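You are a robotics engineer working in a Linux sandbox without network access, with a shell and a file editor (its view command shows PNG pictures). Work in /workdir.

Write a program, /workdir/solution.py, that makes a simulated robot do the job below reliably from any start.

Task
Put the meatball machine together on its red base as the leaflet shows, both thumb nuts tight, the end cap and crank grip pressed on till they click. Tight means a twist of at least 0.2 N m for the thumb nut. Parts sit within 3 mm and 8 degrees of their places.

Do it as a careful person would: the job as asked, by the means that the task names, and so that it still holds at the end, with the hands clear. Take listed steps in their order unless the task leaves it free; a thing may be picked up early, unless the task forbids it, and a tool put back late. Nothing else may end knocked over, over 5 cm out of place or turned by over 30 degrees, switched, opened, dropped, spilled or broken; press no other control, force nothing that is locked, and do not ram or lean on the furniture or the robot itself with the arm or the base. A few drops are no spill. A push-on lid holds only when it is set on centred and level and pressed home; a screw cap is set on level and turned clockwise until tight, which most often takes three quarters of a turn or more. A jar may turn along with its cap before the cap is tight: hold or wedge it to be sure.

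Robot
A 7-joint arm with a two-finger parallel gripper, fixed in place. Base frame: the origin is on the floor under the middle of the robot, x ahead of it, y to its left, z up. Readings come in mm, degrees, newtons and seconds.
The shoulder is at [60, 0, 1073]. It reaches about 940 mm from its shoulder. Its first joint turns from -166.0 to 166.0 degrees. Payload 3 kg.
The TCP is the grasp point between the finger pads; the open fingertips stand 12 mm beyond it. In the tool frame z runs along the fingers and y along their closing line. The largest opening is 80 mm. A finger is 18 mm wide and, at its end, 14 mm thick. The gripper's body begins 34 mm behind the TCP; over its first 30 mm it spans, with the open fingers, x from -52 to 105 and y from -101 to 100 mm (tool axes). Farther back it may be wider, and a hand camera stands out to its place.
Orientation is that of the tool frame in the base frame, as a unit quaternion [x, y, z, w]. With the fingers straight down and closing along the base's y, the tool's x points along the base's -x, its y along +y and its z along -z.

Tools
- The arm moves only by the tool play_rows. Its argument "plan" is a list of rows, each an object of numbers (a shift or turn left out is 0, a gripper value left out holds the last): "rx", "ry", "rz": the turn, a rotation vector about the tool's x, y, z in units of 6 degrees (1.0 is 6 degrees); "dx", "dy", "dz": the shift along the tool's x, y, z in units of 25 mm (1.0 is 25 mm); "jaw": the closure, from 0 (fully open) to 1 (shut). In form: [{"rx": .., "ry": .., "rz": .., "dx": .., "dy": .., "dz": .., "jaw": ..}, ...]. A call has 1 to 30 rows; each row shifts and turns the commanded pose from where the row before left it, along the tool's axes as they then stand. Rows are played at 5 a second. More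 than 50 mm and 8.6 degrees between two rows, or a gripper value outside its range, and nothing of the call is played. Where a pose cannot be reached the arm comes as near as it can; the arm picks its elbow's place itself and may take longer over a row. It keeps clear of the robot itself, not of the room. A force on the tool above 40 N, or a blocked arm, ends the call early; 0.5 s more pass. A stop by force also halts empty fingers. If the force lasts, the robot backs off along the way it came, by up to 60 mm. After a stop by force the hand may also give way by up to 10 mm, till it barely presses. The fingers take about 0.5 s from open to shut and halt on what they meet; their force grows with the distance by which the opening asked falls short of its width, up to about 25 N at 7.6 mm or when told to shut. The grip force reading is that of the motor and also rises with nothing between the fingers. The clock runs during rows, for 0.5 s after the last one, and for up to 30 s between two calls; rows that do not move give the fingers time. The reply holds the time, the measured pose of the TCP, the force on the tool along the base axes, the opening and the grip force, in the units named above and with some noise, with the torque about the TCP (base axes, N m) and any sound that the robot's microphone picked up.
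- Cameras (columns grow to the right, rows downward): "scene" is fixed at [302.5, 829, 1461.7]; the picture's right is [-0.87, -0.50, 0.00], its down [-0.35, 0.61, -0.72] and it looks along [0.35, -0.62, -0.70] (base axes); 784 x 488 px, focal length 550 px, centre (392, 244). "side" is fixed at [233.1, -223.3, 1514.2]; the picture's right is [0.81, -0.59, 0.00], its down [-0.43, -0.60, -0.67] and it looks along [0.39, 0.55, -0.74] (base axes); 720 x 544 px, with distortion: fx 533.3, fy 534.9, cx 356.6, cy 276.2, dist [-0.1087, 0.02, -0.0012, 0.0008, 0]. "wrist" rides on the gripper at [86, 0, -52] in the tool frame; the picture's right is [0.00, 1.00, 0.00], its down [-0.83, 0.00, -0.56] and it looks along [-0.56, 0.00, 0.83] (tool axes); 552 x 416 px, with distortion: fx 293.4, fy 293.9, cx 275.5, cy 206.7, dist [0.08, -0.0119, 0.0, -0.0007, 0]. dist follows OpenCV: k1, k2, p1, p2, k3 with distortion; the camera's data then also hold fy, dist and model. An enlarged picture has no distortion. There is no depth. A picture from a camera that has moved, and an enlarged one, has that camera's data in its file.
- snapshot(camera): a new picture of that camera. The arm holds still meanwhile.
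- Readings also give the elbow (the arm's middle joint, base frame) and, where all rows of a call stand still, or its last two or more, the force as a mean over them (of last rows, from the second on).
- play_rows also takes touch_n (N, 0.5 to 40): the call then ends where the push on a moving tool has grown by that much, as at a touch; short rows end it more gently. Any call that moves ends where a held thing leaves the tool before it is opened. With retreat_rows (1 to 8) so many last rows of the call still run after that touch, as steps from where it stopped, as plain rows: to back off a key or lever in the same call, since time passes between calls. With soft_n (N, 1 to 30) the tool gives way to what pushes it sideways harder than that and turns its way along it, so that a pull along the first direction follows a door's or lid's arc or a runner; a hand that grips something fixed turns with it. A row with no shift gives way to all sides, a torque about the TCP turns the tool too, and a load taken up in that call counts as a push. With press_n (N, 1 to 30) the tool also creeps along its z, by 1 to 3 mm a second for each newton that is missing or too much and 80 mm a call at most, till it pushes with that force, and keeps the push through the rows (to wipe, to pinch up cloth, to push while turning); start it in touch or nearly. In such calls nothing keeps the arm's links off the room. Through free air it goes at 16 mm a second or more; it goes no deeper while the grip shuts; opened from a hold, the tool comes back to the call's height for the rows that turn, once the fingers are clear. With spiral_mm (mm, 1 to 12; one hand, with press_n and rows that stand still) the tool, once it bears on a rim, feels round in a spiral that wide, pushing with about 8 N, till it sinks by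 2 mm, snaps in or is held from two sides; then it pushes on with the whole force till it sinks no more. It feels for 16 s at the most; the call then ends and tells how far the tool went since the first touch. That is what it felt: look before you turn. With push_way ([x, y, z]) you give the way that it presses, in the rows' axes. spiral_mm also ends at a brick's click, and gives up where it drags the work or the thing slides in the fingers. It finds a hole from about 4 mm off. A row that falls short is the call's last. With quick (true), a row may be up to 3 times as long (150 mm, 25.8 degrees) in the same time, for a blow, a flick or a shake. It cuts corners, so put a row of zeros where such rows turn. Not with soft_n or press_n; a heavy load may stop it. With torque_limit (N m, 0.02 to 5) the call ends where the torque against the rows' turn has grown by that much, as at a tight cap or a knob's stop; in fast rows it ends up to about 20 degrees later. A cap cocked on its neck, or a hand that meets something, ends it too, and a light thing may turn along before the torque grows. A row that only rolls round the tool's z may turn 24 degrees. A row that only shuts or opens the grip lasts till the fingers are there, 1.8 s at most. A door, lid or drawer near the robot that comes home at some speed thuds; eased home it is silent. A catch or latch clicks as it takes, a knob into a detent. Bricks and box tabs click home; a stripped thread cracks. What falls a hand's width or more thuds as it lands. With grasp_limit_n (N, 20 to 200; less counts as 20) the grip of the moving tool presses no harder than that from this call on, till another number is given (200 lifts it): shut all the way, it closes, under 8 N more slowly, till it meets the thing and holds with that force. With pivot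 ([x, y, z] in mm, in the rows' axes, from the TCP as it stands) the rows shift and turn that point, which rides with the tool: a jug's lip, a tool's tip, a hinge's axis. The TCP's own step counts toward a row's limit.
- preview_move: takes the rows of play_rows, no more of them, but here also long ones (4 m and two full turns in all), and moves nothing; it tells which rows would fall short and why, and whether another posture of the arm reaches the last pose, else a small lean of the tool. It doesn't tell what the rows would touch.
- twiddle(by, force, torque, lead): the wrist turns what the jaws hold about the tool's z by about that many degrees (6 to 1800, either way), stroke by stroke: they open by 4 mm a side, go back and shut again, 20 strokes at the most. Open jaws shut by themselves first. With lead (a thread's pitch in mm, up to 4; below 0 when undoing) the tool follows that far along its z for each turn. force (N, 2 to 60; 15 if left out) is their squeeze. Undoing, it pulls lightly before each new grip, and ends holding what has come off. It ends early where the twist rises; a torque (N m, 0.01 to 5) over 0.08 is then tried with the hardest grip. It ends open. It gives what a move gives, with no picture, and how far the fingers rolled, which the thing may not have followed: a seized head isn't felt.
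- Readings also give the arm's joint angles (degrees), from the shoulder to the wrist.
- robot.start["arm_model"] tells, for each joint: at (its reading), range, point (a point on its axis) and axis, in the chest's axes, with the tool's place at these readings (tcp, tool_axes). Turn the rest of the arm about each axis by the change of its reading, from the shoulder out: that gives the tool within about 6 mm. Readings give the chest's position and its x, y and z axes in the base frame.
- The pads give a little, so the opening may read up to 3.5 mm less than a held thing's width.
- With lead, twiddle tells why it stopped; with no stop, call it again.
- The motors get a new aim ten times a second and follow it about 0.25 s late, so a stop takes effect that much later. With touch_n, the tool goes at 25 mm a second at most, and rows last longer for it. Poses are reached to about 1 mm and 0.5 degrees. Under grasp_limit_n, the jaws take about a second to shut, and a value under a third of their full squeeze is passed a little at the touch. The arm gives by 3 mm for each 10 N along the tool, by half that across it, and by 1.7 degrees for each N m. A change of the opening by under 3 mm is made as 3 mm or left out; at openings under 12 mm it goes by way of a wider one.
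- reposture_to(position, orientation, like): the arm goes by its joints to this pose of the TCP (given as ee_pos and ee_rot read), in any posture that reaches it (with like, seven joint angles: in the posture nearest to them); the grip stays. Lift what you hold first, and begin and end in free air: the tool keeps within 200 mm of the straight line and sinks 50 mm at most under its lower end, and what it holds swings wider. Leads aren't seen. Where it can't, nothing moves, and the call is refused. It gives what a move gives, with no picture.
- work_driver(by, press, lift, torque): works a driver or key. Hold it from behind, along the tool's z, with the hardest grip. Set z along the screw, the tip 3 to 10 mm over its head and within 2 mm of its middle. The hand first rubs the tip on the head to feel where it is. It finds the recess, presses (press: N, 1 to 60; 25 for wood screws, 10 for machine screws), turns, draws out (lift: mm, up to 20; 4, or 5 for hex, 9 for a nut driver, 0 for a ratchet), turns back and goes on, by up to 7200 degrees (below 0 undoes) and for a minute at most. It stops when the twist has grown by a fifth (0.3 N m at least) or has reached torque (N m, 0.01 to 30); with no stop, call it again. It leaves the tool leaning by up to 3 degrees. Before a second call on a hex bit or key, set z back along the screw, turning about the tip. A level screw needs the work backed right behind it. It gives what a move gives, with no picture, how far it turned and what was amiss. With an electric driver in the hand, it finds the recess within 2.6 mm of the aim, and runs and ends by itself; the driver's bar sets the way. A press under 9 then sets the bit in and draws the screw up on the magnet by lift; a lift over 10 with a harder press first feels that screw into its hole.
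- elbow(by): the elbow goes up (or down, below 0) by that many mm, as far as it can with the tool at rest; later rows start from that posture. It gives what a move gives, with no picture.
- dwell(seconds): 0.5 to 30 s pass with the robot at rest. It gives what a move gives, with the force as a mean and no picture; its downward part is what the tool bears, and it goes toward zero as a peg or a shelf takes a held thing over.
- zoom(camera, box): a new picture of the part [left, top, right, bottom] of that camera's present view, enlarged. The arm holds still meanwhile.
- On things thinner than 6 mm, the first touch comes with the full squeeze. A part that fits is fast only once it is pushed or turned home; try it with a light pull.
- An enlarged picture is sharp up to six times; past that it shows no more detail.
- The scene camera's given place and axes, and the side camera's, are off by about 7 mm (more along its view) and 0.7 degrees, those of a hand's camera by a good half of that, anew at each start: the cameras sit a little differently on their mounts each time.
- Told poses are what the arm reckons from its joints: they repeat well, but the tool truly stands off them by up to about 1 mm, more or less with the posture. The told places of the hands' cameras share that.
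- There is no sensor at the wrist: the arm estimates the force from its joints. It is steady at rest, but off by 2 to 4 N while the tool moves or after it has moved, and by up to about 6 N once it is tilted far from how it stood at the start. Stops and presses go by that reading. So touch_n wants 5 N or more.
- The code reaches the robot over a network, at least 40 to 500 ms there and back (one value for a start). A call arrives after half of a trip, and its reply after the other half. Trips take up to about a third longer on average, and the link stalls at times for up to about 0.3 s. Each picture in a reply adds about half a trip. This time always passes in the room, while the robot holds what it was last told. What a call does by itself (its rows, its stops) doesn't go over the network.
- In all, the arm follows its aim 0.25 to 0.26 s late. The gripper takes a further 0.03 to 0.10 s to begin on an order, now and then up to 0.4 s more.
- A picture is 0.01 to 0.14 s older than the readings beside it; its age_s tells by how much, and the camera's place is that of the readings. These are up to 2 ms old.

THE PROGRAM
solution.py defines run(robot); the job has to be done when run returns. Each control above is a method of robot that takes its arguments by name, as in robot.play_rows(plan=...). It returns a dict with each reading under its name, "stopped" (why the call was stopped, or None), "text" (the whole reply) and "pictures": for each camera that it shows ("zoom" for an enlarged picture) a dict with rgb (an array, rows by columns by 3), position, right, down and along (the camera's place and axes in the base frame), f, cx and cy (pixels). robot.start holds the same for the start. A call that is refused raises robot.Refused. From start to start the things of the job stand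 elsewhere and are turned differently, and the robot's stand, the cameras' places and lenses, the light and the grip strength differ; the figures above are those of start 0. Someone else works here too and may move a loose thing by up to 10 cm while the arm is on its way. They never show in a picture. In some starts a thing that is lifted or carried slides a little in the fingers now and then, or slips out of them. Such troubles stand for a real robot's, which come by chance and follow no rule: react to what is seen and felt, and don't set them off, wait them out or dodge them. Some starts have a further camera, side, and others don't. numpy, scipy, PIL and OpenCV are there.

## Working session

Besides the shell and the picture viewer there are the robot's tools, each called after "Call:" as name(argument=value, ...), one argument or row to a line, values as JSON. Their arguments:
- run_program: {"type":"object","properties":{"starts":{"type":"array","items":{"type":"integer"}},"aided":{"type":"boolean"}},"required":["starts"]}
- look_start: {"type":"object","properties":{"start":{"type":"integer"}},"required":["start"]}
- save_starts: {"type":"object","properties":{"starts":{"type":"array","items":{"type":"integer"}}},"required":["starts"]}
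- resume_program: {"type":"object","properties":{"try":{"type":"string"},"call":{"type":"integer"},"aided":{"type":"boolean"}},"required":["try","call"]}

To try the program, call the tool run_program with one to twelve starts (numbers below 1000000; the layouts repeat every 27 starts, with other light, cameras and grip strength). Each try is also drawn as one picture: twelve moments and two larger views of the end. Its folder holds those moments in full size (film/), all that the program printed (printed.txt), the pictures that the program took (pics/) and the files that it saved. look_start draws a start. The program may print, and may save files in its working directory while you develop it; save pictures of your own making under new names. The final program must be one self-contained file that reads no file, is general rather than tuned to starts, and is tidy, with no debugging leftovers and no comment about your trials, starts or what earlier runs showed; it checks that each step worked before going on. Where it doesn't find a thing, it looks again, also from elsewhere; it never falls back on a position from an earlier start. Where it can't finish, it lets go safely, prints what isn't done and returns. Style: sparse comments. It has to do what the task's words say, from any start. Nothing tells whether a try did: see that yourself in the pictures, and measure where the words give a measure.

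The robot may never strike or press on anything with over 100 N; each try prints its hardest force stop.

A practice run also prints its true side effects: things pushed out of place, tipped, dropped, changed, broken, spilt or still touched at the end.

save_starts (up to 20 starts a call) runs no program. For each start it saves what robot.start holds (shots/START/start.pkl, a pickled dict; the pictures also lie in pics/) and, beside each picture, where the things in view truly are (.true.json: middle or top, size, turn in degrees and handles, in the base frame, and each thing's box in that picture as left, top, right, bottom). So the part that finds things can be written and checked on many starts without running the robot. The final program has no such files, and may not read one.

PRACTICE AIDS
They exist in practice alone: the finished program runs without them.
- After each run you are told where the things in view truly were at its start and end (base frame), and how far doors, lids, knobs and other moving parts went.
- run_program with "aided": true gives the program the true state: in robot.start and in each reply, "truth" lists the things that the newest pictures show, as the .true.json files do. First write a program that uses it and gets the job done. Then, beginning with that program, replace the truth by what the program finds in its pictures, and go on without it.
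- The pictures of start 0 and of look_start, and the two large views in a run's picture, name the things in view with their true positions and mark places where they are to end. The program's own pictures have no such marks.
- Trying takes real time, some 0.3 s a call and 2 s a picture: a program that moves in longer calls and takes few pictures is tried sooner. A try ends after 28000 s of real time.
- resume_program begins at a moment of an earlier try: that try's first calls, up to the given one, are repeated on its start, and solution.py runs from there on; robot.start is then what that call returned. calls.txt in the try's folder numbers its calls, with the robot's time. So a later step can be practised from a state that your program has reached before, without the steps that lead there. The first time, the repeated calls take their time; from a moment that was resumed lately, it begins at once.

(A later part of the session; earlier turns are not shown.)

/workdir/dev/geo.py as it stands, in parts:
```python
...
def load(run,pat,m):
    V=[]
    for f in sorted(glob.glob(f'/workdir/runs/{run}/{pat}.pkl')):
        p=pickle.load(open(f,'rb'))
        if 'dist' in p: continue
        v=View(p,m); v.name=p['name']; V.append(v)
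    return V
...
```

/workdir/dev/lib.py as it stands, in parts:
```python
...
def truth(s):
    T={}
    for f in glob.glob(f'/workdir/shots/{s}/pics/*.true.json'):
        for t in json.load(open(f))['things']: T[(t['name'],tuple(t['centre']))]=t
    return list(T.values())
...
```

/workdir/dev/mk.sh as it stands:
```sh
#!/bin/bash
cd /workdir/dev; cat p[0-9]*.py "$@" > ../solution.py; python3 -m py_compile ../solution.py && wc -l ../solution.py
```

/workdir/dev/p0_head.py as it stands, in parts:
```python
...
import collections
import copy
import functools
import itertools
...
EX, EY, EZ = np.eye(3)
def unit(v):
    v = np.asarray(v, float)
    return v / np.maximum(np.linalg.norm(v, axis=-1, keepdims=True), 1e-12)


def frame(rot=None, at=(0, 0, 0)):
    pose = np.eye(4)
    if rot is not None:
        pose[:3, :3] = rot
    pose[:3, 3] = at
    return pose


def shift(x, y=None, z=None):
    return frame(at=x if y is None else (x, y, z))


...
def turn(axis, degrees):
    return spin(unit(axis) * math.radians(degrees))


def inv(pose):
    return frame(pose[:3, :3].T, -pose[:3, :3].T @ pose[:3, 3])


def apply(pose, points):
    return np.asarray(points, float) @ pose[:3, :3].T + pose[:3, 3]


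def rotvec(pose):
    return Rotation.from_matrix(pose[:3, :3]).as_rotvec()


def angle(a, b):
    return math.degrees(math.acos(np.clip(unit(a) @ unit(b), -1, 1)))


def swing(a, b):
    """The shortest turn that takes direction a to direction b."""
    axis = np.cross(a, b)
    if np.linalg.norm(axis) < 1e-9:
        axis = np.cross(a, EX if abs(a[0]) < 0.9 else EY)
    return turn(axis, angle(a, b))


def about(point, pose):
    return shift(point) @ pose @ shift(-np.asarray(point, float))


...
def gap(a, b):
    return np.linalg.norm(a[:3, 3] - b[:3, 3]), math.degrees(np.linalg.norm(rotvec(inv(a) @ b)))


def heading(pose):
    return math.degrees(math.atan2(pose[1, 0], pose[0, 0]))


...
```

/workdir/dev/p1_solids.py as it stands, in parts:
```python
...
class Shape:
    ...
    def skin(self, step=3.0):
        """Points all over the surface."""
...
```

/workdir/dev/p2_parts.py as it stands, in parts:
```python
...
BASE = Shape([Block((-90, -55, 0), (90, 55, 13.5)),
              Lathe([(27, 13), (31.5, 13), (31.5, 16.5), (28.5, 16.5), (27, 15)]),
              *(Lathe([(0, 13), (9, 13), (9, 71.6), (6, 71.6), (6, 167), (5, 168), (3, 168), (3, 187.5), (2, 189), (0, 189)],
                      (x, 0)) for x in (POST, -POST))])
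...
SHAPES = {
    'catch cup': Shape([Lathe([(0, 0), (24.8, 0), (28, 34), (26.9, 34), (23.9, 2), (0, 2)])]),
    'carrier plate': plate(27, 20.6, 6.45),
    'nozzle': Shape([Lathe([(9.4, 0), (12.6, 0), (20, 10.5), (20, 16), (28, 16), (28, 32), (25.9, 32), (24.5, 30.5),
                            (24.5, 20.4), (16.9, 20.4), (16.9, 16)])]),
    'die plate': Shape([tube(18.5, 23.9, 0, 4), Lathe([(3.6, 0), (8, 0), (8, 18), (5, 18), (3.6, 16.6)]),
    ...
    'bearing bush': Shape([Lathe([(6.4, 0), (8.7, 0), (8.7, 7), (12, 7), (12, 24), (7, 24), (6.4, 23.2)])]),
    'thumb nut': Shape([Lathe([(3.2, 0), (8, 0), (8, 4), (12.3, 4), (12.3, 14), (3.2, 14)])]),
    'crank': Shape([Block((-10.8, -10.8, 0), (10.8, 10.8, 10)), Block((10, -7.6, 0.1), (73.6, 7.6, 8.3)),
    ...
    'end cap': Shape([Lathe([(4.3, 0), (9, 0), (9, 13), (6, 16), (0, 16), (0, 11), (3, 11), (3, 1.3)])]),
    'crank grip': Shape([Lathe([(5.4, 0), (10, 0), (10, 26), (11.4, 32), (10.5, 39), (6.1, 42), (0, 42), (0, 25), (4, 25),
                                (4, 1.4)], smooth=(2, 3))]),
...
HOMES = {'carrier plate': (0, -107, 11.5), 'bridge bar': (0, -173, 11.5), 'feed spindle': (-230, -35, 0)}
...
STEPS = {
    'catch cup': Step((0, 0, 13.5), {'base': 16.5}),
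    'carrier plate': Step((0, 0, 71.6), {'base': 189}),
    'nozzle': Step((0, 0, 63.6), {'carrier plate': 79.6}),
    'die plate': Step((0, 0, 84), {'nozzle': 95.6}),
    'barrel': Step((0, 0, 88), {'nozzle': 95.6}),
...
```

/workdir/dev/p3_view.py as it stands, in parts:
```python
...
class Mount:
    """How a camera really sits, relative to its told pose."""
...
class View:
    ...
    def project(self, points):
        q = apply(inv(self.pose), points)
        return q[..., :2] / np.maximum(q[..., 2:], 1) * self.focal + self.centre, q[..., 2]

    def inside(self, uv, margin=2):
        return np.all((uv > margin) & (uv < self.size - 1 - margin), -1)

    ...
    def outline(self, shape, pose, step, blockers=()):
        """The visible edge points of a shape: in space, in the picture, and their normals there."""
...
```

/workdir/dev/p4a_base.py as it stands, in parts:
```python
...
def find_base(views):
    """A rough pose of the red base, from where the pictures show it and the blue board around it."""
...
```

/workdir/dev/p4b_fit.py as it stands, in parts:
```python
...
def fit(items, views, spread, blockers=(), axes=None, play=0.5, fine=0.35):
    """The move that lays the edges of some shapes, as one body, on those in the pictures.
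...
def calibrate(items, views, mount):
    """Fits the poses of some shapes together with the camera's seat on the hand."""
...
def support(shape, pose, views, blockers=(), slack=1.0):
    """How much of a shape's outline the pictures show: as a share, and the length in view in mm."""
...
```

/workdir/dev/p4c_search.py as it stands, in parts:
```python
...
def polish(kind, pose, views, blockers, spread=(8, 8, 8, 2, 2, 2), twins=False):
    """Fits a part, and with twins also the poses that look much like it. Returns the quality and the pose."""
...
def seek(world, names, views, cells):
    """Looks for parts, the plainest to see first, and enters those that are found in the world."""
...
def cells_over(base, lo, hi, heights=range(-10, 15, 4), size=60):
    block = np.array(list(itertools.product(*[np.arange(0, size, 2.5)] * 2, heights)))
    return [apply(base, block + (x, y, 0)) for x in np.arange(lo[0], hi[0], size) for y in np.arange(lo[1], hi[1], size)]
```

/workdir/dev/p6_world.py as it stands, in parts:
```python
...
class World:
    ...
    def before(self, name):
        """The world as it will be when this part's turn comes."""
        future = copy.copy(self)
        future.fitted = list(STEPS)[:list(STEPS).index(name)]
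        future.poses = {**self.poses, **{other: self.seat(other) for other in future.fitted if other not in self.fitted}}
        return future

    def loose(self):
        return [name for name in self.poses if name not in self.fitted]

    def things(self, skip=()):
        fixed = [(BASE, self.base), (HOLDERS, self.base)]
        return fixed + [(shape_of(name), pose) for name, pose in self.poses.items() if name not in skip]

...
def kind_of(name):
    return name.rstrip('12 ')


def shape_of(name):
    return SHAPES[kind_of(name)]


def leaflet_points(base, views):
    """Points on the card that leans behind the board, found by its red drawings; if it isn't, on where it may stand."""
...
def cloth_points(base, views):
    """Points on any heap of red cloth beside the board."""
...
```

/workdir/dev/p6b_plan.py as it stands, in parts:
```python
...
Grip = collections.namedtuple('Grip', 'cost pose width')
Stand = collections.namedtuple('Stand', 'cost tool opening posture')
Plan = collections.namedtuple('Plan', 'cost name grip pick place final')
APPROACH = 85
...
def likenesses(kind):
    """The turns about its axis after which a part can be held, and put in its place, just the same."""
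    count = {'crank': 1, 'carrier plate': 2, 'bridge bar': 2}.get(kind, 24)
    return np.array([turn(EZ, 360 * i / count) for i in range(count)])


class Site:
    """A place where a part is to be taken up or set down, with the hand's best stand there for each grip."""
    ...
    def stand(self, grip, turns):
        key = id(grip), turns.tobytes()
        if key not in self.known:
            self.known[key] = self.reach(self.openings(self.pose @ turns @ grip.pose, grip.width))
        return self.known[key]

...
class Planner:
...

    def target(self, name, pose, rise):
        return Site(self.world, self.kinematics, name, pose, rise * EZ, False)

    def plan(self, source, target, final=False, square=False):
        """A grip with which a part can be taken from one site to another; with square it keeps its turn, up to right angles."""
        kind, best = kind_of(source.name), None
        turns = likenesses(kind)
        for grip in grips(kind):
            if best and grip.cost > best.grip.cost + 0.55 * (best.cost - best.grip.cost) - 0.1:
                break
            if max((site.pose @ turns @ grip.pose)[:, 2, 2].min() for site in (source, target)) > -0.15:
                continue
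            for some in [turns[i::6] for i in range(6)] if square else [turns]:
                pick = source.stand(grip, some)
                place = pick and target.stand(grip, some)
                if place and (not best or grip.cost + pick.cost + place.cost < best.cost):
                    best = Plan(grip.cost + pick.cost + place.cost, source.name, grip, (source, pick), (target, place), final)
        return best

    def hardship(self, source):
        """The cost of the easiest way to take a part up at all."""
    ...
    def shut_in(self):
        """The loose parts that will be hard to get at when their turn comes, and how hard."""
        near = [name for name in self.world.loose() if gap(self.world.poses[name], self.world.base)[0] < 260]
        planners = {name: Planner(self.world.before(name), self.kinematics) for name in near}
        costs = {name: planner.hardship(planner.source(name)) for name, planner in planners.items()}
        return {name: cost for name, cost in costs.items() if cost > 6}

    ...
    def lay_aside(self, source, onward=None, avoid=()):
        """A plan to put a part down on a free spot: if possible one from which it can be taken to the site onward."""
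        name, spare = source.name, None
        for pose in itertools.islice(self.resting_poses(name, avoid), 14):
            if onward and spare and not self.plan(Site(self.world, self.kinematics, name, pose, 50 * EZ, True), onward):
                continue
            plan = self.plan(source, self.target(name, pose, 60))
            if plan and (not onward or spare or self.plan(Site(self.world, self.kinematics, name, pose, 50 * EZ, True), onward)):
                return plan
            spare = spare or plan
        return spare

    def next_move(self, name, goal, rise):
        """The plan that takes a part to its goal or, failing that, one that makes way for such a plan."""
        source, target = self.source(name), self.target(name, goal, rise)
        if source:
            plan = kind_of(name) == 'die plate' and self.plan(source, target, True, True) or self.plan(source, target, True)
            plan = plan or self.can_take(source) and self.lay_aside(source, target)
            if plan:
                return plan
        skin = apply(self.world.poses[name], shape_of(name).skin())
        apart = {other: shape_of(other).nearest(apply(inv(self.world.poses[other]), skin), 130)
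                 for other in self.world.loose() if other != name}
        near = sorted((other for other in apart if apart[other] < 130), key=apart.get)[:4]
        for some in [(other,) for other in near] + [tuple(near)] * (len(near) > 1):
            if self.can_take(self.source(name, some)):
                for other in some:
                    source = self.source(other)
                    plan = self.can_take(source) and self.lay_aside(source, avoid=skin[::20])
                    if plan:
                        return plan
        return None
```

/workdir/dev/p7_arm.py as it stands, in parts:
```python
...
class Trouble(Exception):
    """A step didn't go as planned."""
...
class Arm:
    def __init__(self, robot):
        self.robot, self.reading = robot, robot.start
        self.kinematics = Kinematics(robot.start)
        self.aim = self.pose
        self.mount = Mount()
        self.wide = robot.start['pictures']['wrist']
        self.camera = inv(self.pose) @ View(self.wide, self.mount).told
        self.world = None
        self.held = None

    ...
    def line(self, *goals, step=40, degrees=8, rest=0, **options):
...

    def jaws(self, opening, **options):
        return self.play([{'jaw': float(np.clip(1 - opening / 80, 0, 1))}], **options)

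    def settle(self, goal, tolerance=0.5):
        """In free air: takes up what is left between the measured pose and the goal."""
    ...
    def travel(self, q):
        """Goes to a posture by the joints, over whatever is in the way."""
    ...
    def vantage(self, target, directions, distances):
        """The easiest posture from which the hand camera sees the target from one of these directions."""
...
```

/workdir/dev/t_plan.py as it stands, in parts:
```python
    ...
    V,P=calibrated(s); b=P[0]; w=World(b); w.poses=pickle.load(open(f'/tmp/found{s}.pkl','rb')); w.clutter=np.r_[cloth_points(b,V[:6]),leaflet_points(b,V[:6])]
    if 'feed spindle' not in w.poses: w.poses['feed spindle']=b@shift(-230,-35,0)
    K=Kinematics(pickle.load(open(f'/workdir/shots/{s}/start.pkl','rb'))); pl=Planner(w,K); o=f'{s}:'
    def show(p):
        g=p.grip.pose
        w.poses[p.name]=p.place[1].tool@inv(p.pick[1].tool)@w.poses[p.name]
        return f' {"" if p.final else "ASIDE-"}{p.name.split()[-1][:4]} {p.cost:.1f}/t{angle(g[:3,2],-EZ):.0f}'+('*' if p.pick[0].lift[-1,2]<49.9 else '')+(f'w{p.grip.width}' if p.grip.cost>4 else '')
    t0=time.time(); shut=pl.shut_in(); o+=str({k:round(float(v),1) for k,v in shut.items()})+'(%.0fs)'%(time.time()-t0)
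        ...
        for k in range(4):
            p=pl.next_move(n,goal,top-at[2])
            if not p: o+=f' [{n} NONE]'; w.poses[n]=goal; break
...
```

```bash
cd /workdir/dev; python3 - <<'E'
s=open('p6b_plan.py').read()
s=s.replace("'cost name grip pick place final')","'cost name grip pick lift goal final')")
s=s.replace("source.name, grip, (source, pick), (target, place), final)","source.name, grip, pick, source.lift[-1],\n                                place.tool @ inv(grip.pose), final)")
s=s.replace("key = id(grip), turns.tobytes()","key = grip.pose.tobytes(), turns.tobytes()")
s=s.replace('''    def target(self, name, pose, rise):
        return Site(self.world, self.kinematics, name, pose, rise * EZ, False)
''','''    def target(self, name, pose, final=False):
        """The site at which a part is set down; in the machine it comes down from above the tallest thing there."""
        tops = [apply(where, shape.hi)[2] for shape, where in self.world.machine()]
        rise = max(tops) + 14 - pose[2, 3] if final else 60
        return Site(self.world, self.kinematics, name, pose, rise * EZ, False)
''')
s=s.replace("self.target(name, pose, 60)","self.target(name, pose)")
s=s.replace("def next_move(self, name, goal, rise):","def next_move(self, name):").replace("self.target(name, goal, rise)","self.target(name, self.world.seat(name), True)")
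open('p6b_plan.py','w').write(s)
s=open('p6_world.py').read()
s=s.replace('''    def things(self, skip=()):''','''    def machine(self):
        return [(BASE, self.base)] + [(shape_of(name), self.poses[name]) for name in self.fitted]

    def things(self, skip=()):''')
open('p6_world.py','w').write(s)
s=open('t_plan.py').read()
s=s.replace("w.poses[p.name]=p.place[1].tool@inv(p.pick[1].tool)@w.poses[p.name]","w.poses[p.name]=p.goal@p.grip.pose@inv(p.pick.tool)@w.poses[p.name]").replace("p.pick[0].lift[-1,2]","p.lift[2]").replace("pl.next_move(n,goal,top-at[2])","pl.next_move(n)")
open('t_plan.py','w').write(s)
E
cat > p8_job.py <<'E'
# ---------------------------------------------------------------- looking around

def box_points(shape, pose, margin=0):
    return apply(pose, list(itertools.product(*zip(shape.lo - margin, shape.hi + margin))))


class Scout:
    WIDE = (((-250, -270, 430), (-270, -50, 0)), ((-300, 20, 450), (-250, -30, 0)), ((0, 20, 470), (0, -30, 0)),
            ((300, 20, 450), (250, -30, 0)), ((250, -270, 430), (270, -50, 0)), ((0, -290, 430), (0, -40, 0)))
    CLOSE = ((-190, -100, 270), (0, -290, 220), (190, -100, 270), (0, -60, 350))
    AREA = np.array(list(itertools.product(range(-460, 461, 20), range(-280, 241, 20), [0])))

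    def __init__(self, arm):
        self.arm = arm

    @property
    def world(self):
        return self.arm.world

    def pictures(self, stations, points):
        """Pictures of some points from stations, each an eye and a target; all are in the base's frame."""
        base, views = self.world.base, []
        for eye, target in stations:
            way = base[:3, :3] @ np.subtract(eye, target)
            distance = np.linalg.norm(way)
            inward = unit((self.arm.kinematics.shoulder - apply(base, eye)) * (1, 1, 0))
            for lean in (0, 0.15, 0.3, 0.5):
                q = self.arm.vantage(apply(base, target), [unit(way) + lean * inward], (distance, 0.88 * distance))
                if q is not None:
                    with contextlib.suppress(Trouble):
                        self.arm.travel(q)
                        views.append(self.arm.picture(apply(base, points), 2))
                    break
        return views

    def set_up(self, start):
        """Finds the base, the camera's true seat, the things that stand around and the parts."""
        def landmarks(base):
            return [(BASE, base)] + [(SHAPES[kind], base @ shift(HOMES[kind])) for kind in ('carrier plate', 'bridge bar')]

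        base = find_base([View(p, Mount()) for p in start['pictures'].values()])
        if base is None:
            raise Trouble("the red base wasn't found")
        self.arm.world = World(base)
        wide = self.pictures(self.WIDE, self.AREA)
        base = find_base(wide)
        base = self.world.base = fit(landmarks(base), wide, (0.3, 0.3, 2, 6, 6, 1), play=2, fine=1) @ base
        self.world.clutter = np.r_[cloth_points(base, wide), leaflet_points(base, wide)]
        points = list(itertools.product((-100, 100), (-200, 65), (0, 20))) + [(x, 0, 195) for x in (-70, 70)]
        close = self.pictures([(eye, (0, -70, 20)) for eye in self.CLOSE], points)
        base = self.world.base = calibrate(landmarks(base), wide + close, self.arm.mount)[0]
        self.world.clutter = np.r_[cloth_points(base, wide), leaflet_points(base, wide)]
        seek(self.world, STEPS, wide, cells_over(base, (-450, -270), (450, 210)))

    def take_stock(self, views, cells):
        """Checks the loose parts that the pictures show, and looks for those that are gone."""
        world = self.world
        for name in world.loose():
            kind, others = kind_of(name), world.things((name,))
            if support(SHAPES[kind], world.poses[name], views, others)[1] > 8 * SHAPES[kind].reach:
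                worth, world.poses[name] = polish(kind, world.poses[name], views, others, (4, 4, 4, 1.5, 1.5, 1))
                if worth < 0.36:
                    del world.poses[name]
        seek(world, [name for name in STEPS if name not in world.poses], views, cells)

    def look_near(self, point):
        x, y, _ = apply(inv(self.world.base), point)
        stations = [((x + dx, y + dy, 340), (x, y, 0)) for dx, dy in ((-150, -40), (0, -170), (150, -40))]
        views = self.pictures(stations, list(itertools.product((x - 160, x + 160), (y - 160, y + 160), [0])))
        self.take_stock(views, cells_over(self.world.base, (x - 150, y - 150), (x + 150, y + 150)))

    def look_everywhere(self):
        views = self.pictures(self.WIDE, self.AREA)
        self.take_stock(views, cells_over(self.world.base, (-450, -270), (450, 210)))

    def find(self, name, last):
        if last is not None:
            self.look_near(last)
        if name not in self.world.poses:
            self.look_everywhere()
        if name not in self.world.poses:
            raise Trouble(f"the {kind_of(name)} wasn't found")

    def resting(self, name, views, spread):
        """Fits a part where it lies. One that stands flat on the board or the table is taken to be level."""
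        kind, others = kind_of(name), self.world.things((name,))
        worth, pose = polish(kind, self.world.poses[name], views, others, spread)
        if angle(pose[:3, 2], EZ) < 5 and kind != 'feed spindle':
            level = about(apply(pose, SHAPES[kind].middle), swing(pose[:3, 2], EZ)) @ pose
            merit, level = polish(kind, level, views, others, (0.02, 0.02, 2, 1, 1, 1))
            if merit > worth - 0.025:
                return merit, level
        return worth, pose


# ---------------------------------------------------------------- the job

TOUCH = 8


class Job:
    def __init__(self, robot):
        self.start = robot.start
        self.arm = Arm(robot)
        self.scout = Scout(self.arm)
        self.shut_in = {}
        self.last_seen = {}

    @property
    def world(self):
        return self.arm.world

    @property
    def planner(self):
        return Planner(self.world, self.arm.kinematics)

    def carried(self):
        return self.arm.pose @ self.arm.held[1]

    def lose(self, name, point):
        self.last_seen[name] = point
        self.world.poses.pop(name, None)

    def take(self, plan):
        arm, world, name = self.arm, self.world, plan.name
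        planned = world.poses[name]
        hold = inv(planned) @ plan.pick.tool
        arm.jaws(plan.pick.opening)
        arm.travel(plan.pick.posture)
        views = []
        for back, spread in ((APPROACH, (5, 5, 5, 3, 3, 2)), (32, (3, 3, 3, 1, 1, 1))):
            arm.creep(world.poses[name] @ hold @ shift(0, 0, -back), clear=True)
            views.append(arm.picture(box_points(shape_of(name), world.poses[name], 8)))
            worth, pose = self.scout.resting(name, views, spread)
            if worth < 0.36:
                self.lose(name, planned[:3, 3])
                raise Trouble(f'the {kind_of(name)} has moved')
            world.poses[name] = pose
            if gap(pose @ hold, plan.pick.tool)[0] > 5 or gap(pose, planned)[1] > 10:
                raise Trouble(f'the {kind_of(name)} lies otherwise than it seemed')
        tool = world.poses[name] @ hold
        arm.creep(tool @ shift(0, 0, -24), clear=True)
        arm.settle(tool @ shift(0, 0, -24))
        if arm.creep(tool, speed=15) and gap(arm.pose, tool)[0] > 2:
            raise Trouble(f'the fingers met something at the {kind_of(name)}')
        arm.jaws(0)
        if not max(0.5, plan.grip.width - (6 if plan.grip.cost < 5 else 30)) < arm.width < plan.grip.width + 3:
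            raise Trouble(f"the fingers didn't get the {kind_of(name)}")
        arm.held = name, inv(hold)
        del world.poses[name]
        arm.creep(shift(plan.lift) @ arm.pose, touch=15, clear=True)
        self.check_hold(arm.picture(box_points(shape_of(name), self.carried(), 10)))

    def check_hold(self, view):
        """Measures how the part sits in the fingers; it may have slid or swung."""
        (name, hold), tool = self.arm.held, self.arm.pose
        kind, others = kind_of(name), self.world.things()
        axes = tool @ shift(0, 0, 3)

        def fitted(start, spread):
            pose = fit([(SHAPES[kind], start)], [view], spread, others, axes, play=0.1) @ start
            return quality(kind, pose, [view], others), pose

        best = fitted(tool @ hold, (1, 3, 1, 1, 0.4, 1))
        for swung in (0, 12, -12, 25, -25, 45, -45):
            if best[0] < 0.45 or not swung:
                other = fitted(axes @ turn(EY, swung) @ inv(axes) @ tool @ hold, (3, 8, 3, 5, 1, 5))
                best = other if other[0] > best[0] + 0.04 else best
        if best[0] < 0.25:
            raise Trouble(f"the {kind} isn't seen in the fingers")
        self.arm.held = name, inv(tool) @ best[1]
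        view.blockers.append((SHAPES[kind], best[1]))

    def bring(self, goal, final):
        """Carries the held part to above a goal. Returns how it will sit there, and the hand's stand."""
        name, hold = self.arm.held
        turns = likenesses(kind_of(name))
        site, grip = self.planner.target(name, goal, final), Grip(0, inv(hold), self.arm.width + 1.5)
        stand = site.stand(grip, turns[:1]) or site.stand(grip, turns)
        if not stand:
            raise Trouble(f"the {kind_of(name)} can't be set down as it is held")
        self.arm.travel(stand.posture)
        return stand.tool @ hold, stand, site.lift[-1]

    def let_go(self, stand, rise):
        arm = self.arm
        name, pose = arm.held[0], self.carried()
        arm.jaws(stand.opening)
        arm.held, self.world.poses[name] = None, pose
        arm.creep(shift(rise) @ arm.pose, clear=True)

    def lay_down(self, goal):
        arm, name = self.arm, self.arm.held[0]
        goal, stand, rise = self.bring(goal, False)
        self.check_hold(arm.picture(box_points(shape_of(name), self.carried(), 10)))
        tool = goal @ inv(arm.held[1])
        arm.creep(shift(8 * EZ) @ tool)
        arm.creep(shift(-2 * EZ) @ tool, speed=10)
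        self.let_go(stand, rise)
        view = arm.picture(box_points(shape_of(name), self.world.poses[name], 25))
        worth, self.world.poses[name] = self.scout.resting(name, [view], (5, 5, 8, 4, 4, 1))
        if worth < 0.36:
            self.lose(name, goal[:3, 3])

    def gates(self, name, goal, views):
        """The poses in which a part passes into each of its mates, from where the pictures show them."""
        world = self.world
        drift = fit(world.machine(), views, (0.1, 0.1, 0.2, 1.2, 1.2, 0.5), play=0.2)
        gates = []
        for mate, height in STEPS[name].gates.items():
            point = apply(drift @ world.base, (*STEPS[name].seat[:2], height))
            if mate != 'base':
                others = [(shape, drift @ pose) for shape, pose in world.things((mate,))]
                pose = drift @ world.poses[mate]
                pose = fit([(shape_of(mate), pose)], views, (0.5, 0.5, 0.5, 0.8, 0.8, 0.2), others, play=0.1) @ pose
                point = apply(pose, np.subtract((*STEPS[name].seat[:2], height), STEPS[mate].seat) * (0, 0, 1)
                              + ((65, 0, 0) if mate == 'crank' else 0))
            gates.append(frame(goal[:3, :3], point))
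        return gates

    def line_up(self, name, goal, views):
        """Hovers with the held part just over its mate, till pictures show it to be in line."""
        arm, shape = self.arm, shape_of(name)
        for _ in range(4):
            gates = self.gates(name, goal, views[-2:])
            hover = shift(7 * EZ) @ gates[0] @ inv(arm.held[1])
            distance, twist = gap(arm.pose, hover)
            if distance < 0.7 and twist < 0.8 and len(views) > 1:
                break
            if distance > 12:
                arm.creep(frame(hover[:3, :3], (*hover[:2, 3], max(arm.pose[2, 3], hover[2, 3]))), clear=True)
            arm.creep(hover, clear=True)
            arm.settle(hover)
            views.append(arm.picture(np.r_[box_points(shape, self.carried(), 6), box_points(shape, shift(-25 * EZ) @ gates[0], 15)]))
            self.check_hold(views[-1])
        return gates

    def lower(self, name, gates):
        """Lowers the held part through its gates. Returns how far above its seat it stopped."""
        arm, heights = self.arm, list(STEPS[name].gates.values())
        seat = shift((STEPS[name].seat[2] - heights[-1]) * EZ) @ gates[-1]
        path = [(shift(-4 * EZ) @ gates[0], 10)]
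        if len(gates) > 1:
            path += [(shift((heights[1] - heights[0] + 3) * EZ) @ gates[0], 15), (shift(EZ) @ gates[1], 8)]
        if path[-1][0][2, 3] > seat[2, 3] + 12:
            path.append((shift(6 * EZ) @ seat, 20))
        path = [(pose, speed) for pose, speed in path if pose[2, 3] > seat[2, 3]] + [(shift(-2.5 * EZ) @ seat, 10)]
        for pose, speed in path:
            if arm.creep(pose @ inv(arm.held[1]), speed=speed):
                break
        return self.carried()[2, 3] - seat[2, 3]

    def put_in(self, goal):
        arm, name = self.arm, self.arm.held[0]
        goal, stand, rise = self.bring(goal, True)
        views = [arm.picture(np.r_[box_points(shape_of(name), self.carried(), 6), box_points(shape_of(name), goal, 30)])]
        self.check_hold(views[0])
        for _ in range(3):
            gates = self.line_up(name, goal, views)
            short = self.lower(name, gates)
            if short < 2 or kind_of(name) in ('thumb nut', 'end cap', 'crank grip'):
                break
            arm.creep(shift((gates[0][2, 3] + 7 - self.carried()[2, 3]) * EZ) @ arm.pose, touch=15, clear=True)
            views = [arm.picture(box_points(shape_of(name), self.carried(), 25))]
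            self.check_hold(views[0])
        else:
            raise Trouble(f"the {kind_of(name)} didn't go in")
        if kind_of(name) == 'thumb nut':
            self.tighten()
        self.let_go(stand, rise)
        self.inspect(name)

    def tighten(self):
        for _ in range(4):
            reply = self.arm.call('twiddle', by=1800, force=20, torque=0.3, lead=1)
            self.arm.aim = self.arm.pose
            if reply['stopped']:
                break

    def inspect(self, name):
        """Checks in a picture that a part sits in its place, and notes it as fitted."""
        world, kind = self.world, kind_of(name)
        seat = world.seat(name)
        view = self.arm.picture(box_points(SHAPES[kind], seat, 30))
        left = world.poses.pop(name)
        drift = fit(world.machine(), [view], (0.1, 0.1, 0.2, 1.2, 1.2, 0.5), [(SHAPES[kind], left)], play=0.2)
        others = [(shape, drift @ pose) for shape, pose in world.things()]
        start = frame(swing(left[:3, 2], EZ)[:3, :3] @ left[:3, :3], (drift @ seat)[:3, 3])
        worth, pose = polish(kind, start, [view], others, (1.5, 1.5, 3, 1, 1, 0.7))
        world.poses[name] = inv(drift) @ pose
        world.fitted.append(name)

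    def advance(self, name):
        """Makes one move toward having a part in its place."""
        for other in [other for other in STEPS if other not in self.world.poses]:
            self.scout.find(other, self.last_seen.get(other))
        planner, plan = self.planner, None
        self.shut_in.pop(name, None)
        for other, cost in list(self.shut_in.items()):
            source = planner.source(other)
            plan = planner.hardship(source) < cost - 2 and planner.lay_aside(source)
            if plan:
                del self.shut_in[other]
                break
        plan = plan or planner.next_move(name)
        if not plan:
            raise Trouble(f"no way was found to take the {kind_of(name)}")
        self.take(plan)
        (self.put_in if plan.final else self.lay_down)(plan.goal)

    def assemble(self):
        for name in STEPS:
            while name not in self.world.fitted:
                self.advance(name)

    def run(self):
        self.scout.set_up(self.start)
        self.shut_in = self.planner.shut_in()
        self.assemble()


def run(robot):
    Job(robot).run()
E
python3 - <<'E'
s=open('/workdir/dev/p0_head.py').read()
s=s.replace("import copy\n","import contextlib\nimport copy\n")
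open('/workdir/dev/p0_head.py','w').write(s)
s=open('/workdir/dev/p7_arm.py').read()
s=s.replace('''    def jaws(self''','''    def creep(self, goal, speed=25, touch=8, clear=False):
        """A straight move that ends at a touch. Returns whether it did; with clear, a touch is a Trouble."""
        distance, twist = gap(self.aim, goal)
        stopped = (distance > 0.3 or twist > 0.2) and self.line(goal, step=speed / 5, degrees=speed / 10, touch_n=touch)
        if stopped and (clear or self.held and self.width < 0.5):
            raise Trouble(f'the move was stopped: {stopped}')
        return bool(stopped)

    def jaws(self''')
open('/workdir/dev/p7_arm.py','w').write(s)
E
cat > d_log.py <<'E'

# ======== development wrapper
import pickle, time, os, traceback, glob
np.set_printoptions(precision=1, suppress=True, linewidth=200)
class Dev: n = 0; calls = 0; job = None; t0 = time.time(); truth = {}; pend = []; logf = None; quiet = False
def log(*a):
    Dev.logf = Dev.logf or open('log.txt', 'w')
    print('[%d %.0fs/%.0f]' % (Dev.calls, Dev.job.arm.reading['t'], time.time() - Dev.t0), *a, file=Dev.logf, flush=True)
def rel(T):
    T = inv(Dev.job.world.base) @ T
    return '(%.1f %.1f %.1f | %.1f %.1f yaw %.0f)' % (*T[:3, 3], *np.degrees(np.arcsin(np.clip(T[:2, 2], -1, 1))), heading(T))
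def vs_truth(name, T):
    ts = [t for t in Dev.truth.get(kind_of(name), [])]
    if not ts: return ''
    m = apply(T, shape_of(name).middle); t = min(ts, key=lambda t: np.linalg.norm(m - t['centre']))
    return 'err %s tilt %s' % (Dev.job.world.base[:3, :3].T @ (m - t['centre']), t['tilt'])
def flush():
    job = Dev.job
    for v, meta in Dev.pend:
        w = job.world
        items = [(shape_of(n), T) for n, T in w.poses.items()] + [(BASE, w.base)]
        held = [(shape_of(job.arm.held[0]), meta['tool'] @ job.arm.held[1])] if job.arm.held else []
        bl, v.blockers = v.blockers, v.blockers[:1]
        S = 2; im = cv2.resize(v.rgb, None, fx=S, fy=S, interpolation=cv2.INTER_CUBIC)
        for k, (sh, T) in enumerate(items + held):
            if v.inside(v.project(apply(T, sh.skin()[::30]))[0]).any():
                for u in v.outline(sh, T, 1.5, [x for j, x in enumerate(items + held) if j != k])[1]:
                    cv2.circle(im, tuple(np.round((u * S + .5) * 4).astype(int).tolist()), 4, (0, 255, 0) if k < len(items) else (255, 0, 255), -1, cv2.LINE_AA, 2)
        v.blockers = bl
        cv2.imwrite('v%03d.jpg' % meta['n'], cv2.resize(im, None, fx=1 / S, fy=1 / S, interpolation=cv2.INTER_AREA)[..., ::-1], [1, 88])
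        meta.update(poses=dict(w.poses), fitted=list(w.fitted), base=w.base, held=job.arm.held, fix=job.arm.mount.fix)
        pickle.dump(meta, open('v%03d.pkl' % meta['n'], 'wb'))
    Dev.pend = []
_call, _picture = Arm.call, Arm.picture
def call(self, control, **a):
    if control != 'zoom' and Dev.job.world is not None: flush()
    r = _call(self, control, **a); Dev.calls += 1
    if r.get('truth'):
        for k in {t['name'] for t in r['truth']}: Dev.truth[k] = [t for t in r['truth'] if t['name'] == k]
    extra = {k: v for k, v in r.items() if k not in Dev.keys}
    if control not in ('zoom', 'reposture_to') or r['stopped'] or extra:
        opts = {k: v for k, v in a.items() if k not in ('plan', 'position', 'orientation', 'like')}
        log('   ', control, len(a.get('plan', ())), opts, rel(self.pose) if Dev.job.world else '', 'F', np.array(r.get('ft_force', ())), 'w', r.get('width'), r['stopped'] or '', extra or '')
    if control in ('twiddle',) or 'press_n' in a or 'sound' in r.get('text', ''): log('      TEXT', ' / '.join(l for l in r['text'].split('\n') if not l.startswith(('ee_', 'joint', 'elbow', 'chest', 'ft_force', 't:'))))
    return r
def picture(self, points, tiles=1):
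    v = _picture(self, points, tiles); Dev.n += 1
    Dev.pend.append((v, dict(n=Dev.n, tag='', png=cv2.imencode('.png', v.rgb)[1], told=v.told, focal=v.focal, centre=v.centre, tool=self.pose, width=self.width, q=self.q, truth=dict(Dev.truth))))
    log('    picture v%03d' % Dev.n, 'f %.0f' % v.focal[0])
    return v
Arm.call, Arm.picture = call, picture
def wrap_(cls, name, before=None, after=None):
    f = getattr(cls, name)
    def g(self, *a, **k):
        if before: before(self, *a, **k)
        try: r = f(self, *a, **k)
        except Trouble as t:
            log('  TROUBLE in', name, t); raise
        if after: after(self, r, *a, **k)
        return r
    setattr(cls, name, g)
def save_state(job, name):
    pickle.dump(dict(t=job.arm.reading['t'], base=job.world.base, poses=job.world.poses, fitted=job.world.fitted, clutter=job.world.clutter, fix=job.arm.mount.fix,
                     aim=job.arm.aim, shut_in=job.shut_in, start={k: v for k, v in job.start.items()}), open('state%04d.pkl' % Dev.calls, 'wb'))
    log('ADVANCE', name)
wrap_(Job, 'advance', save_state)
wrap_(Job, 'take', lambda j, p: log('  TAKE', p.name, 'final' if p.final else 'aside', 'cost %.1f w %.1f open %d tau %.0f' % (p.cost, p.grip.width, p.pick.opening, angle(p.grip.pose[:3, 2], -EZ)), rel(j.world.poses[p.name]), 'q', p.pick.posture.round()))
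wrap_(Scout, 'resting', after=lambda s, r, name, *a: log('  resting %.2f' % r[0], rel(r[1]), vs_truth(name, r[1])))
_quality = quality
def quality(*a):
    Dev.q.append(_quality(*a)); return Dev.q[-1]
Dev.q = []
def pre_hold(j, v): Dev.hold = j.arm.held[1]; Dev.q = []
def post_hold(j, r, v):
    d = j.arm.held[1] @ inv(Dev.hold); m = shape_of(j.arm.held[0]).middle
    log('  hold q', np.array(Dev.q) * 100, 'moved', apply(j.arm.held[1], m) - apply(Dev.hold, m), 'rot', np.degrees(rotvec(d)), rel(j.carried()), vs_truth(j.arm.held[0], j.carried()))
wrap_(Job, 'check_hold', pre_hold, post_hold)
wrap_(Job, 'gates', after=lambda j, r, *a: log('  gates', *[rel(g) for g in r]))
wrap_(Job, 'lower', after=lambda j, r, *a: log('  LOWER short %.1f' % r, rel(j.carried())))
wrap_(Job, 'bring', after=lambda j, r, *a: log('  brought, stand %.1f open %d' % (r[1].cost, r[1].opening), rel(r[1].tool), 'q', j.arm.q.round()))
wrap_(Job, 'inspect', lambda j, n: Dev.q.clear(), lambda j, r, n: log('  INSPECT', n, np.array(Dev.q) * 100, rel(j.world.poses[n]) if n in j.world.poses else '', vs_truth(n, j.world.poses[n]) if n in j.world.poses else '',
      [t['centre'] for t in Dev.truth.get(kind_of(n), [])]))
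wrap_(Scout, 'set_up', after=lambda s, r, st: log('SET UP', s.world.base[:3, 3], heading(s.world.base), 'missing', [n for n in STEPS if n not in s.world.poses]))
def run(robot):
    Dev.keys = set(robot.start) | {'stopped', 'text', 'pictures', 'truth'}
    try:
        if robot.start['t'] > 0:
            files = sorted(glob.glob('/workdir/runs/*/state*.pkl'), key=os.path.getmtime, reverse=True)
            f, S = next((f, S) for f in files for S in [pickle.load(open(f, 'rb'))] if abs(S['t'] - robot.start['t']) < 0.3 and np.linalg.norm(S['aim'][:3, 3] - robot.start['ee_pos']) < 3)
            now, robot.start = robot.start, S['start']
            Dev.keys |= set(S['start'])
            job = Dev.job = Job(robot); job.arm.reading = {**S['start'], **now}; job.arm.aim = S['aim']; job.arm.mount.fix = S['fix']
            w = job.arm.world = World(S['base']); w.poses, w.fitted, w.clutter, job.shut_in = S['poses'], S['fitted'], S['clutter'], S['shut_in']
            Dev.calls = int(f[-8:-4]); log('RESUMED', f)
            job.assemble()
        else:
            job = Dev.job = Job(robot)
            job.run()
    except Exception:
        log(traceback.format_exc()); print(traceback.format_exc()[-600:])
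    flush(); print('fitted', len(Dev.job.world.fitted), 'real %.0f s' % (time.time() - Dev.t0))
E
./mk.sh d_log.py
```

```text
1944 ../solution.py
```

Call:
run_program(
  starts=[9,5],
  aided=true,
)

```text
start 9: the program ran to its end; ended at 90 s after 65 calls; force stops 0; side effects: none; picture: runs/009_start9/film.png
truly, at the start (base frame, mm): catch cup middle [372.0, 449.0, 765.0], turned 2.0 degrees; carrier plate middle [468.0, 210.0, 766.0], turned -90.0 degrees; nozzle middle [591.0, 502.0, 766.0], turned -85.0 degrees; die plate middle [385.0, 532.0, 759.0], turned 169.0 degrees; barrel middle [508.0, 375.0, 776.0], turned -124.0 degrees; feed spindle middle [540.0, 440.0, 810.0], turned -90.0 degrees; hopper middle [625.0, 380.0, 765.0], turned -90.0 degrees; bridge bar middle [402.0, 210.0, 766.0], turned -90.0 degrees; bearing bush middle [690.0, 175.0, 762.0], turned -89.0 degrees; crank middle [565.0, -21.0, 767.0], turned 72.0 degrees; thumb nut middle [507.0, 85.0, 757.0], turned 52.0 degrees; thumb nut middle [484.0, -13.0, 757.0], turned 135.0 degrees; end cap middle [415.0, -86.0, 758.0], turned 24.0 degrees; crank grip middle [568.0, 50.0, 761.0], turned -10.0 degrees; machine base middle [575.0, 210.0, 844.0], turned -90.0 degrees; blue work board middle [540.0, 210.0, 760.0], turned -90.0 degrees
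truly, at the end (base frame, mm): catch cup middle [361.0, 437.0, 763.0], turned 28.0 degrees; carrier plate middle [468.0, 210.0, 766.0], turned -90.0 degrees; nozzle middle [591.0, 502.0, 766.0], turned -85.0 degrees; die plate middle [385.0, 532.0, 759.0], turned 169.0 degrees; barrel middle [508.0, 375.0, 776.0], turned -124.0 degrees; feed spindle middle [540.0, 440.0, 810.0], turned -90.0 degrees; hopper middle [625.0, 380.0, 765.0], turned -90.0 degrees; bridge bar middle [402.0, 210.0, 766.0], turned -90.0 degrees; bearing bush middle [690.0, 175.0, 762.0], turned -89.0 degrees; crank middle [565.0, -21.0, 767.0], turned 72.0 degrees; thumb nut middle [507.0, 85.0, 757.0], turned 52.0 degrees; thumb nut middle [484.0, -13.0, 757.0], turned 135.0 degrees; end cap middle [415.0, -86.0, 758.0], turned 24.0 degrees; crank grip middle [570.0, 56.0, 761.0], turned 74.0 degrees; blue work board middle [540.0, 210.0, 760.0], turned -90.0 degrees; machine base middle [575.0, 210.0, 844.0], turned -90.0 degrees
ise = self.bring(goal, True)
                        ~~~~~~~~~~^^^^^^^^^^^^
  File "solution.py", line 1899, in g
    try: r = f(self, *a, **k)
             ~^^^^^^^^^^^^^^^
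  File "solution.py", line 1702, in bring
    self.arm.travel(stand.posture)
    ~~~~~~~~~~~~~~~^^^^^^^^^^^^^^^
  File "solution.py", line 1447, in travel
    self.repose(via)
    ~~~~~~~~~~~^^^^^
  File "solution.py", line 1407, in repose
    raise Trouble(f"the arm didn't get there: {reply['stopped']}")
<run_path>.Trouble: the arm didn't get there: the held thing left the tool; the commanded pose is now the measured one

fitted 0 real 161 s

start 5: the program ran to its end; ended at 282 s after 162 calls; force stops 0; side effects: fm nozzle is still touched; picture: runs/009_start5/film.png
truly, at the start (base frame, mm): catch cup middle [358.0, 389.0, 762.0], turned 106.0 degrees; carrier plate middle [468.0, 260.0, 766.0], turned -90.0 degrees; nozzle middle [430.0, 490.0, 768.0], turned -90.0 degrees; die plate middle [650.0, 438.0, 759.0], turned 82.0 degrees; barrel middle [354.0, 509.0, 766.0], turned -37.0 degrees; feed spindle middle [563.0, 420.0, 765.0], turned 143.0 degrees; hopper middle [538.0, 586.0, 765.0], turned -174.0 degrees; bridge bar middle [402.0, 260.0, 766.0], turned -90.0 degrees; bearing bush middle [691.0, 82.0, 762.0], turned -157.0 degrees; crank middle [390.0, 109.0, 767.0], turned 141.0 degrees; thumb nut middle [552.0, 78.0, 757.0], turned 101.0 degrees; thumb nut middle [638.0, 17.0, 757.0], turned 123.0 degrees; end cap middle [430.0, -40.0, 758.0], turned -90.0 degrees; crank grip middle [564.0, 16.0, 761.0], turned 66.0 degrees; machine base middle [575.0, 260.0, 844.0], turned -90.0 degrees; blue work board middle [540.0, 260.0, 760.0], turned -90.0 degrees
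truly, at the end (base frame, mm): catch cup middle [575.0, 261.0, 783.0], turned 177.0 degrees; carrier plate middle [575.0, 260.0, 826.0], turned 90.0 degrees; nozzle middle [574.0, 260.0, 852.0], turned 16.0 degrees; die plate middle [650.0, 438.0, 759.0], turned 82.0 degrees; barrel middle [354.0, 509.0, 766.0], turned -37.0 degrees; feed spindle middle [563.0, 420.0, 765.0], turned 143.0 degrees; hopper middle [538.0, 586.0, 765.0], turned -174.0 degrees; bridge bar middle [402.0, 260.0, 766.0], turned -90.0 degrees; bearing bush middle [691.0, 82.0, 762.0], turned -157.0 degrees; crank middle [390.0, 109.0, 767.0], turned 141.0 degrees; thumb nut middle [552.0, 78.0, 757.0], turned 101.0 degrees; thumb nut middle [638.0, 17.0, 757.0], turned 123.0 degrees; end cap middle [430.0, -40.0, 758.0], turned -90.0 degrees; crank grip middle [564.0, 16.0, 761.0], turned 66.0 degrees; machine base middle [575.0, 260.0, 844.0], turned -90.0 degrees; blue work board middle [540.0, 260.0, 760.0], turned -90.0 degrees
.run()
    ~~~~~~~^^
  File "solution.py", line 1839, in run
    self.assemble()
    ~~~~~~~~~~~~~^^
  File "solution.py", line 1834, in assemble
    self.advance(name)
    ~~~~~~~~~~~~^^^^^^
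  File "solution.py", line 1899, in g
    try: r = f(self, *a, **k)
             ~^^^^^^^^^^^^^^^
  File "solution.py", line 1829, in advance
    (self.put_in if plan.final else self.lay_down)(plan.goal)
    ~~~~~~~~~~~~~~~~~~~~~~~~~~~~~~~~~~~~~~~~~~~~~~^^^^^^^^^^^
  File "solution.py", line 1787, in put_in
    raise Trouble(f"the {kind_of(name)} didn't go in")
<run_path>.Trouble: the nozzle didn't go in

fitted 2 real 476 s
```

```bash
cd /workdir; ls; ls dev; wc -l dev/p*.py dev/d_log.py; ls runs | tail -20
```

```text
__pycache__
dev
pics
runs
shots
solution.py
start0
t1.py
t2.py
d_leaf.py
d_log.py
d_survey.py
geo.py
lib.py
mk.sh
mont.py
ortho.py
p0_head.py
p1_solids.py
p2_parts.py
p3_view.py
p4a_base.py
p4b_fit.py
p4c_search.py
p5_kin.py
p6_world.py
p6b_plan.py
p7_arm.py
p8_job.py
shapes0.py
t.py
t_cal.py
t_det.py
t_plan.py
t_true.py
xlib.py
    86 dev/p0_head.py
   195 dev/p1_solids.py
   135 dev/p2_parts.py
   107 dev/p3_view.py
    33 dev/p4a_base.py
    99 dev/p4b_fit.py
   202 dev/p4c_search.py
    99 dev/p5_kin.py
   136 dev/p6_world.py
   225 dev/p6b_plan.py
   203 dev/p7_arm.py
   323 dev/p8_job.py
   101 dev/d_log.py
  1944 total
006_start0
006_start9
007_start1
007_start10
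007_start11
007_start12
007_start13
007_start2
007_start3
007_start4
007_start5
007_start6
007_start7
007_start8
008_start0
008_start1
008_start4
008_start8
009_start5
009_start9
```

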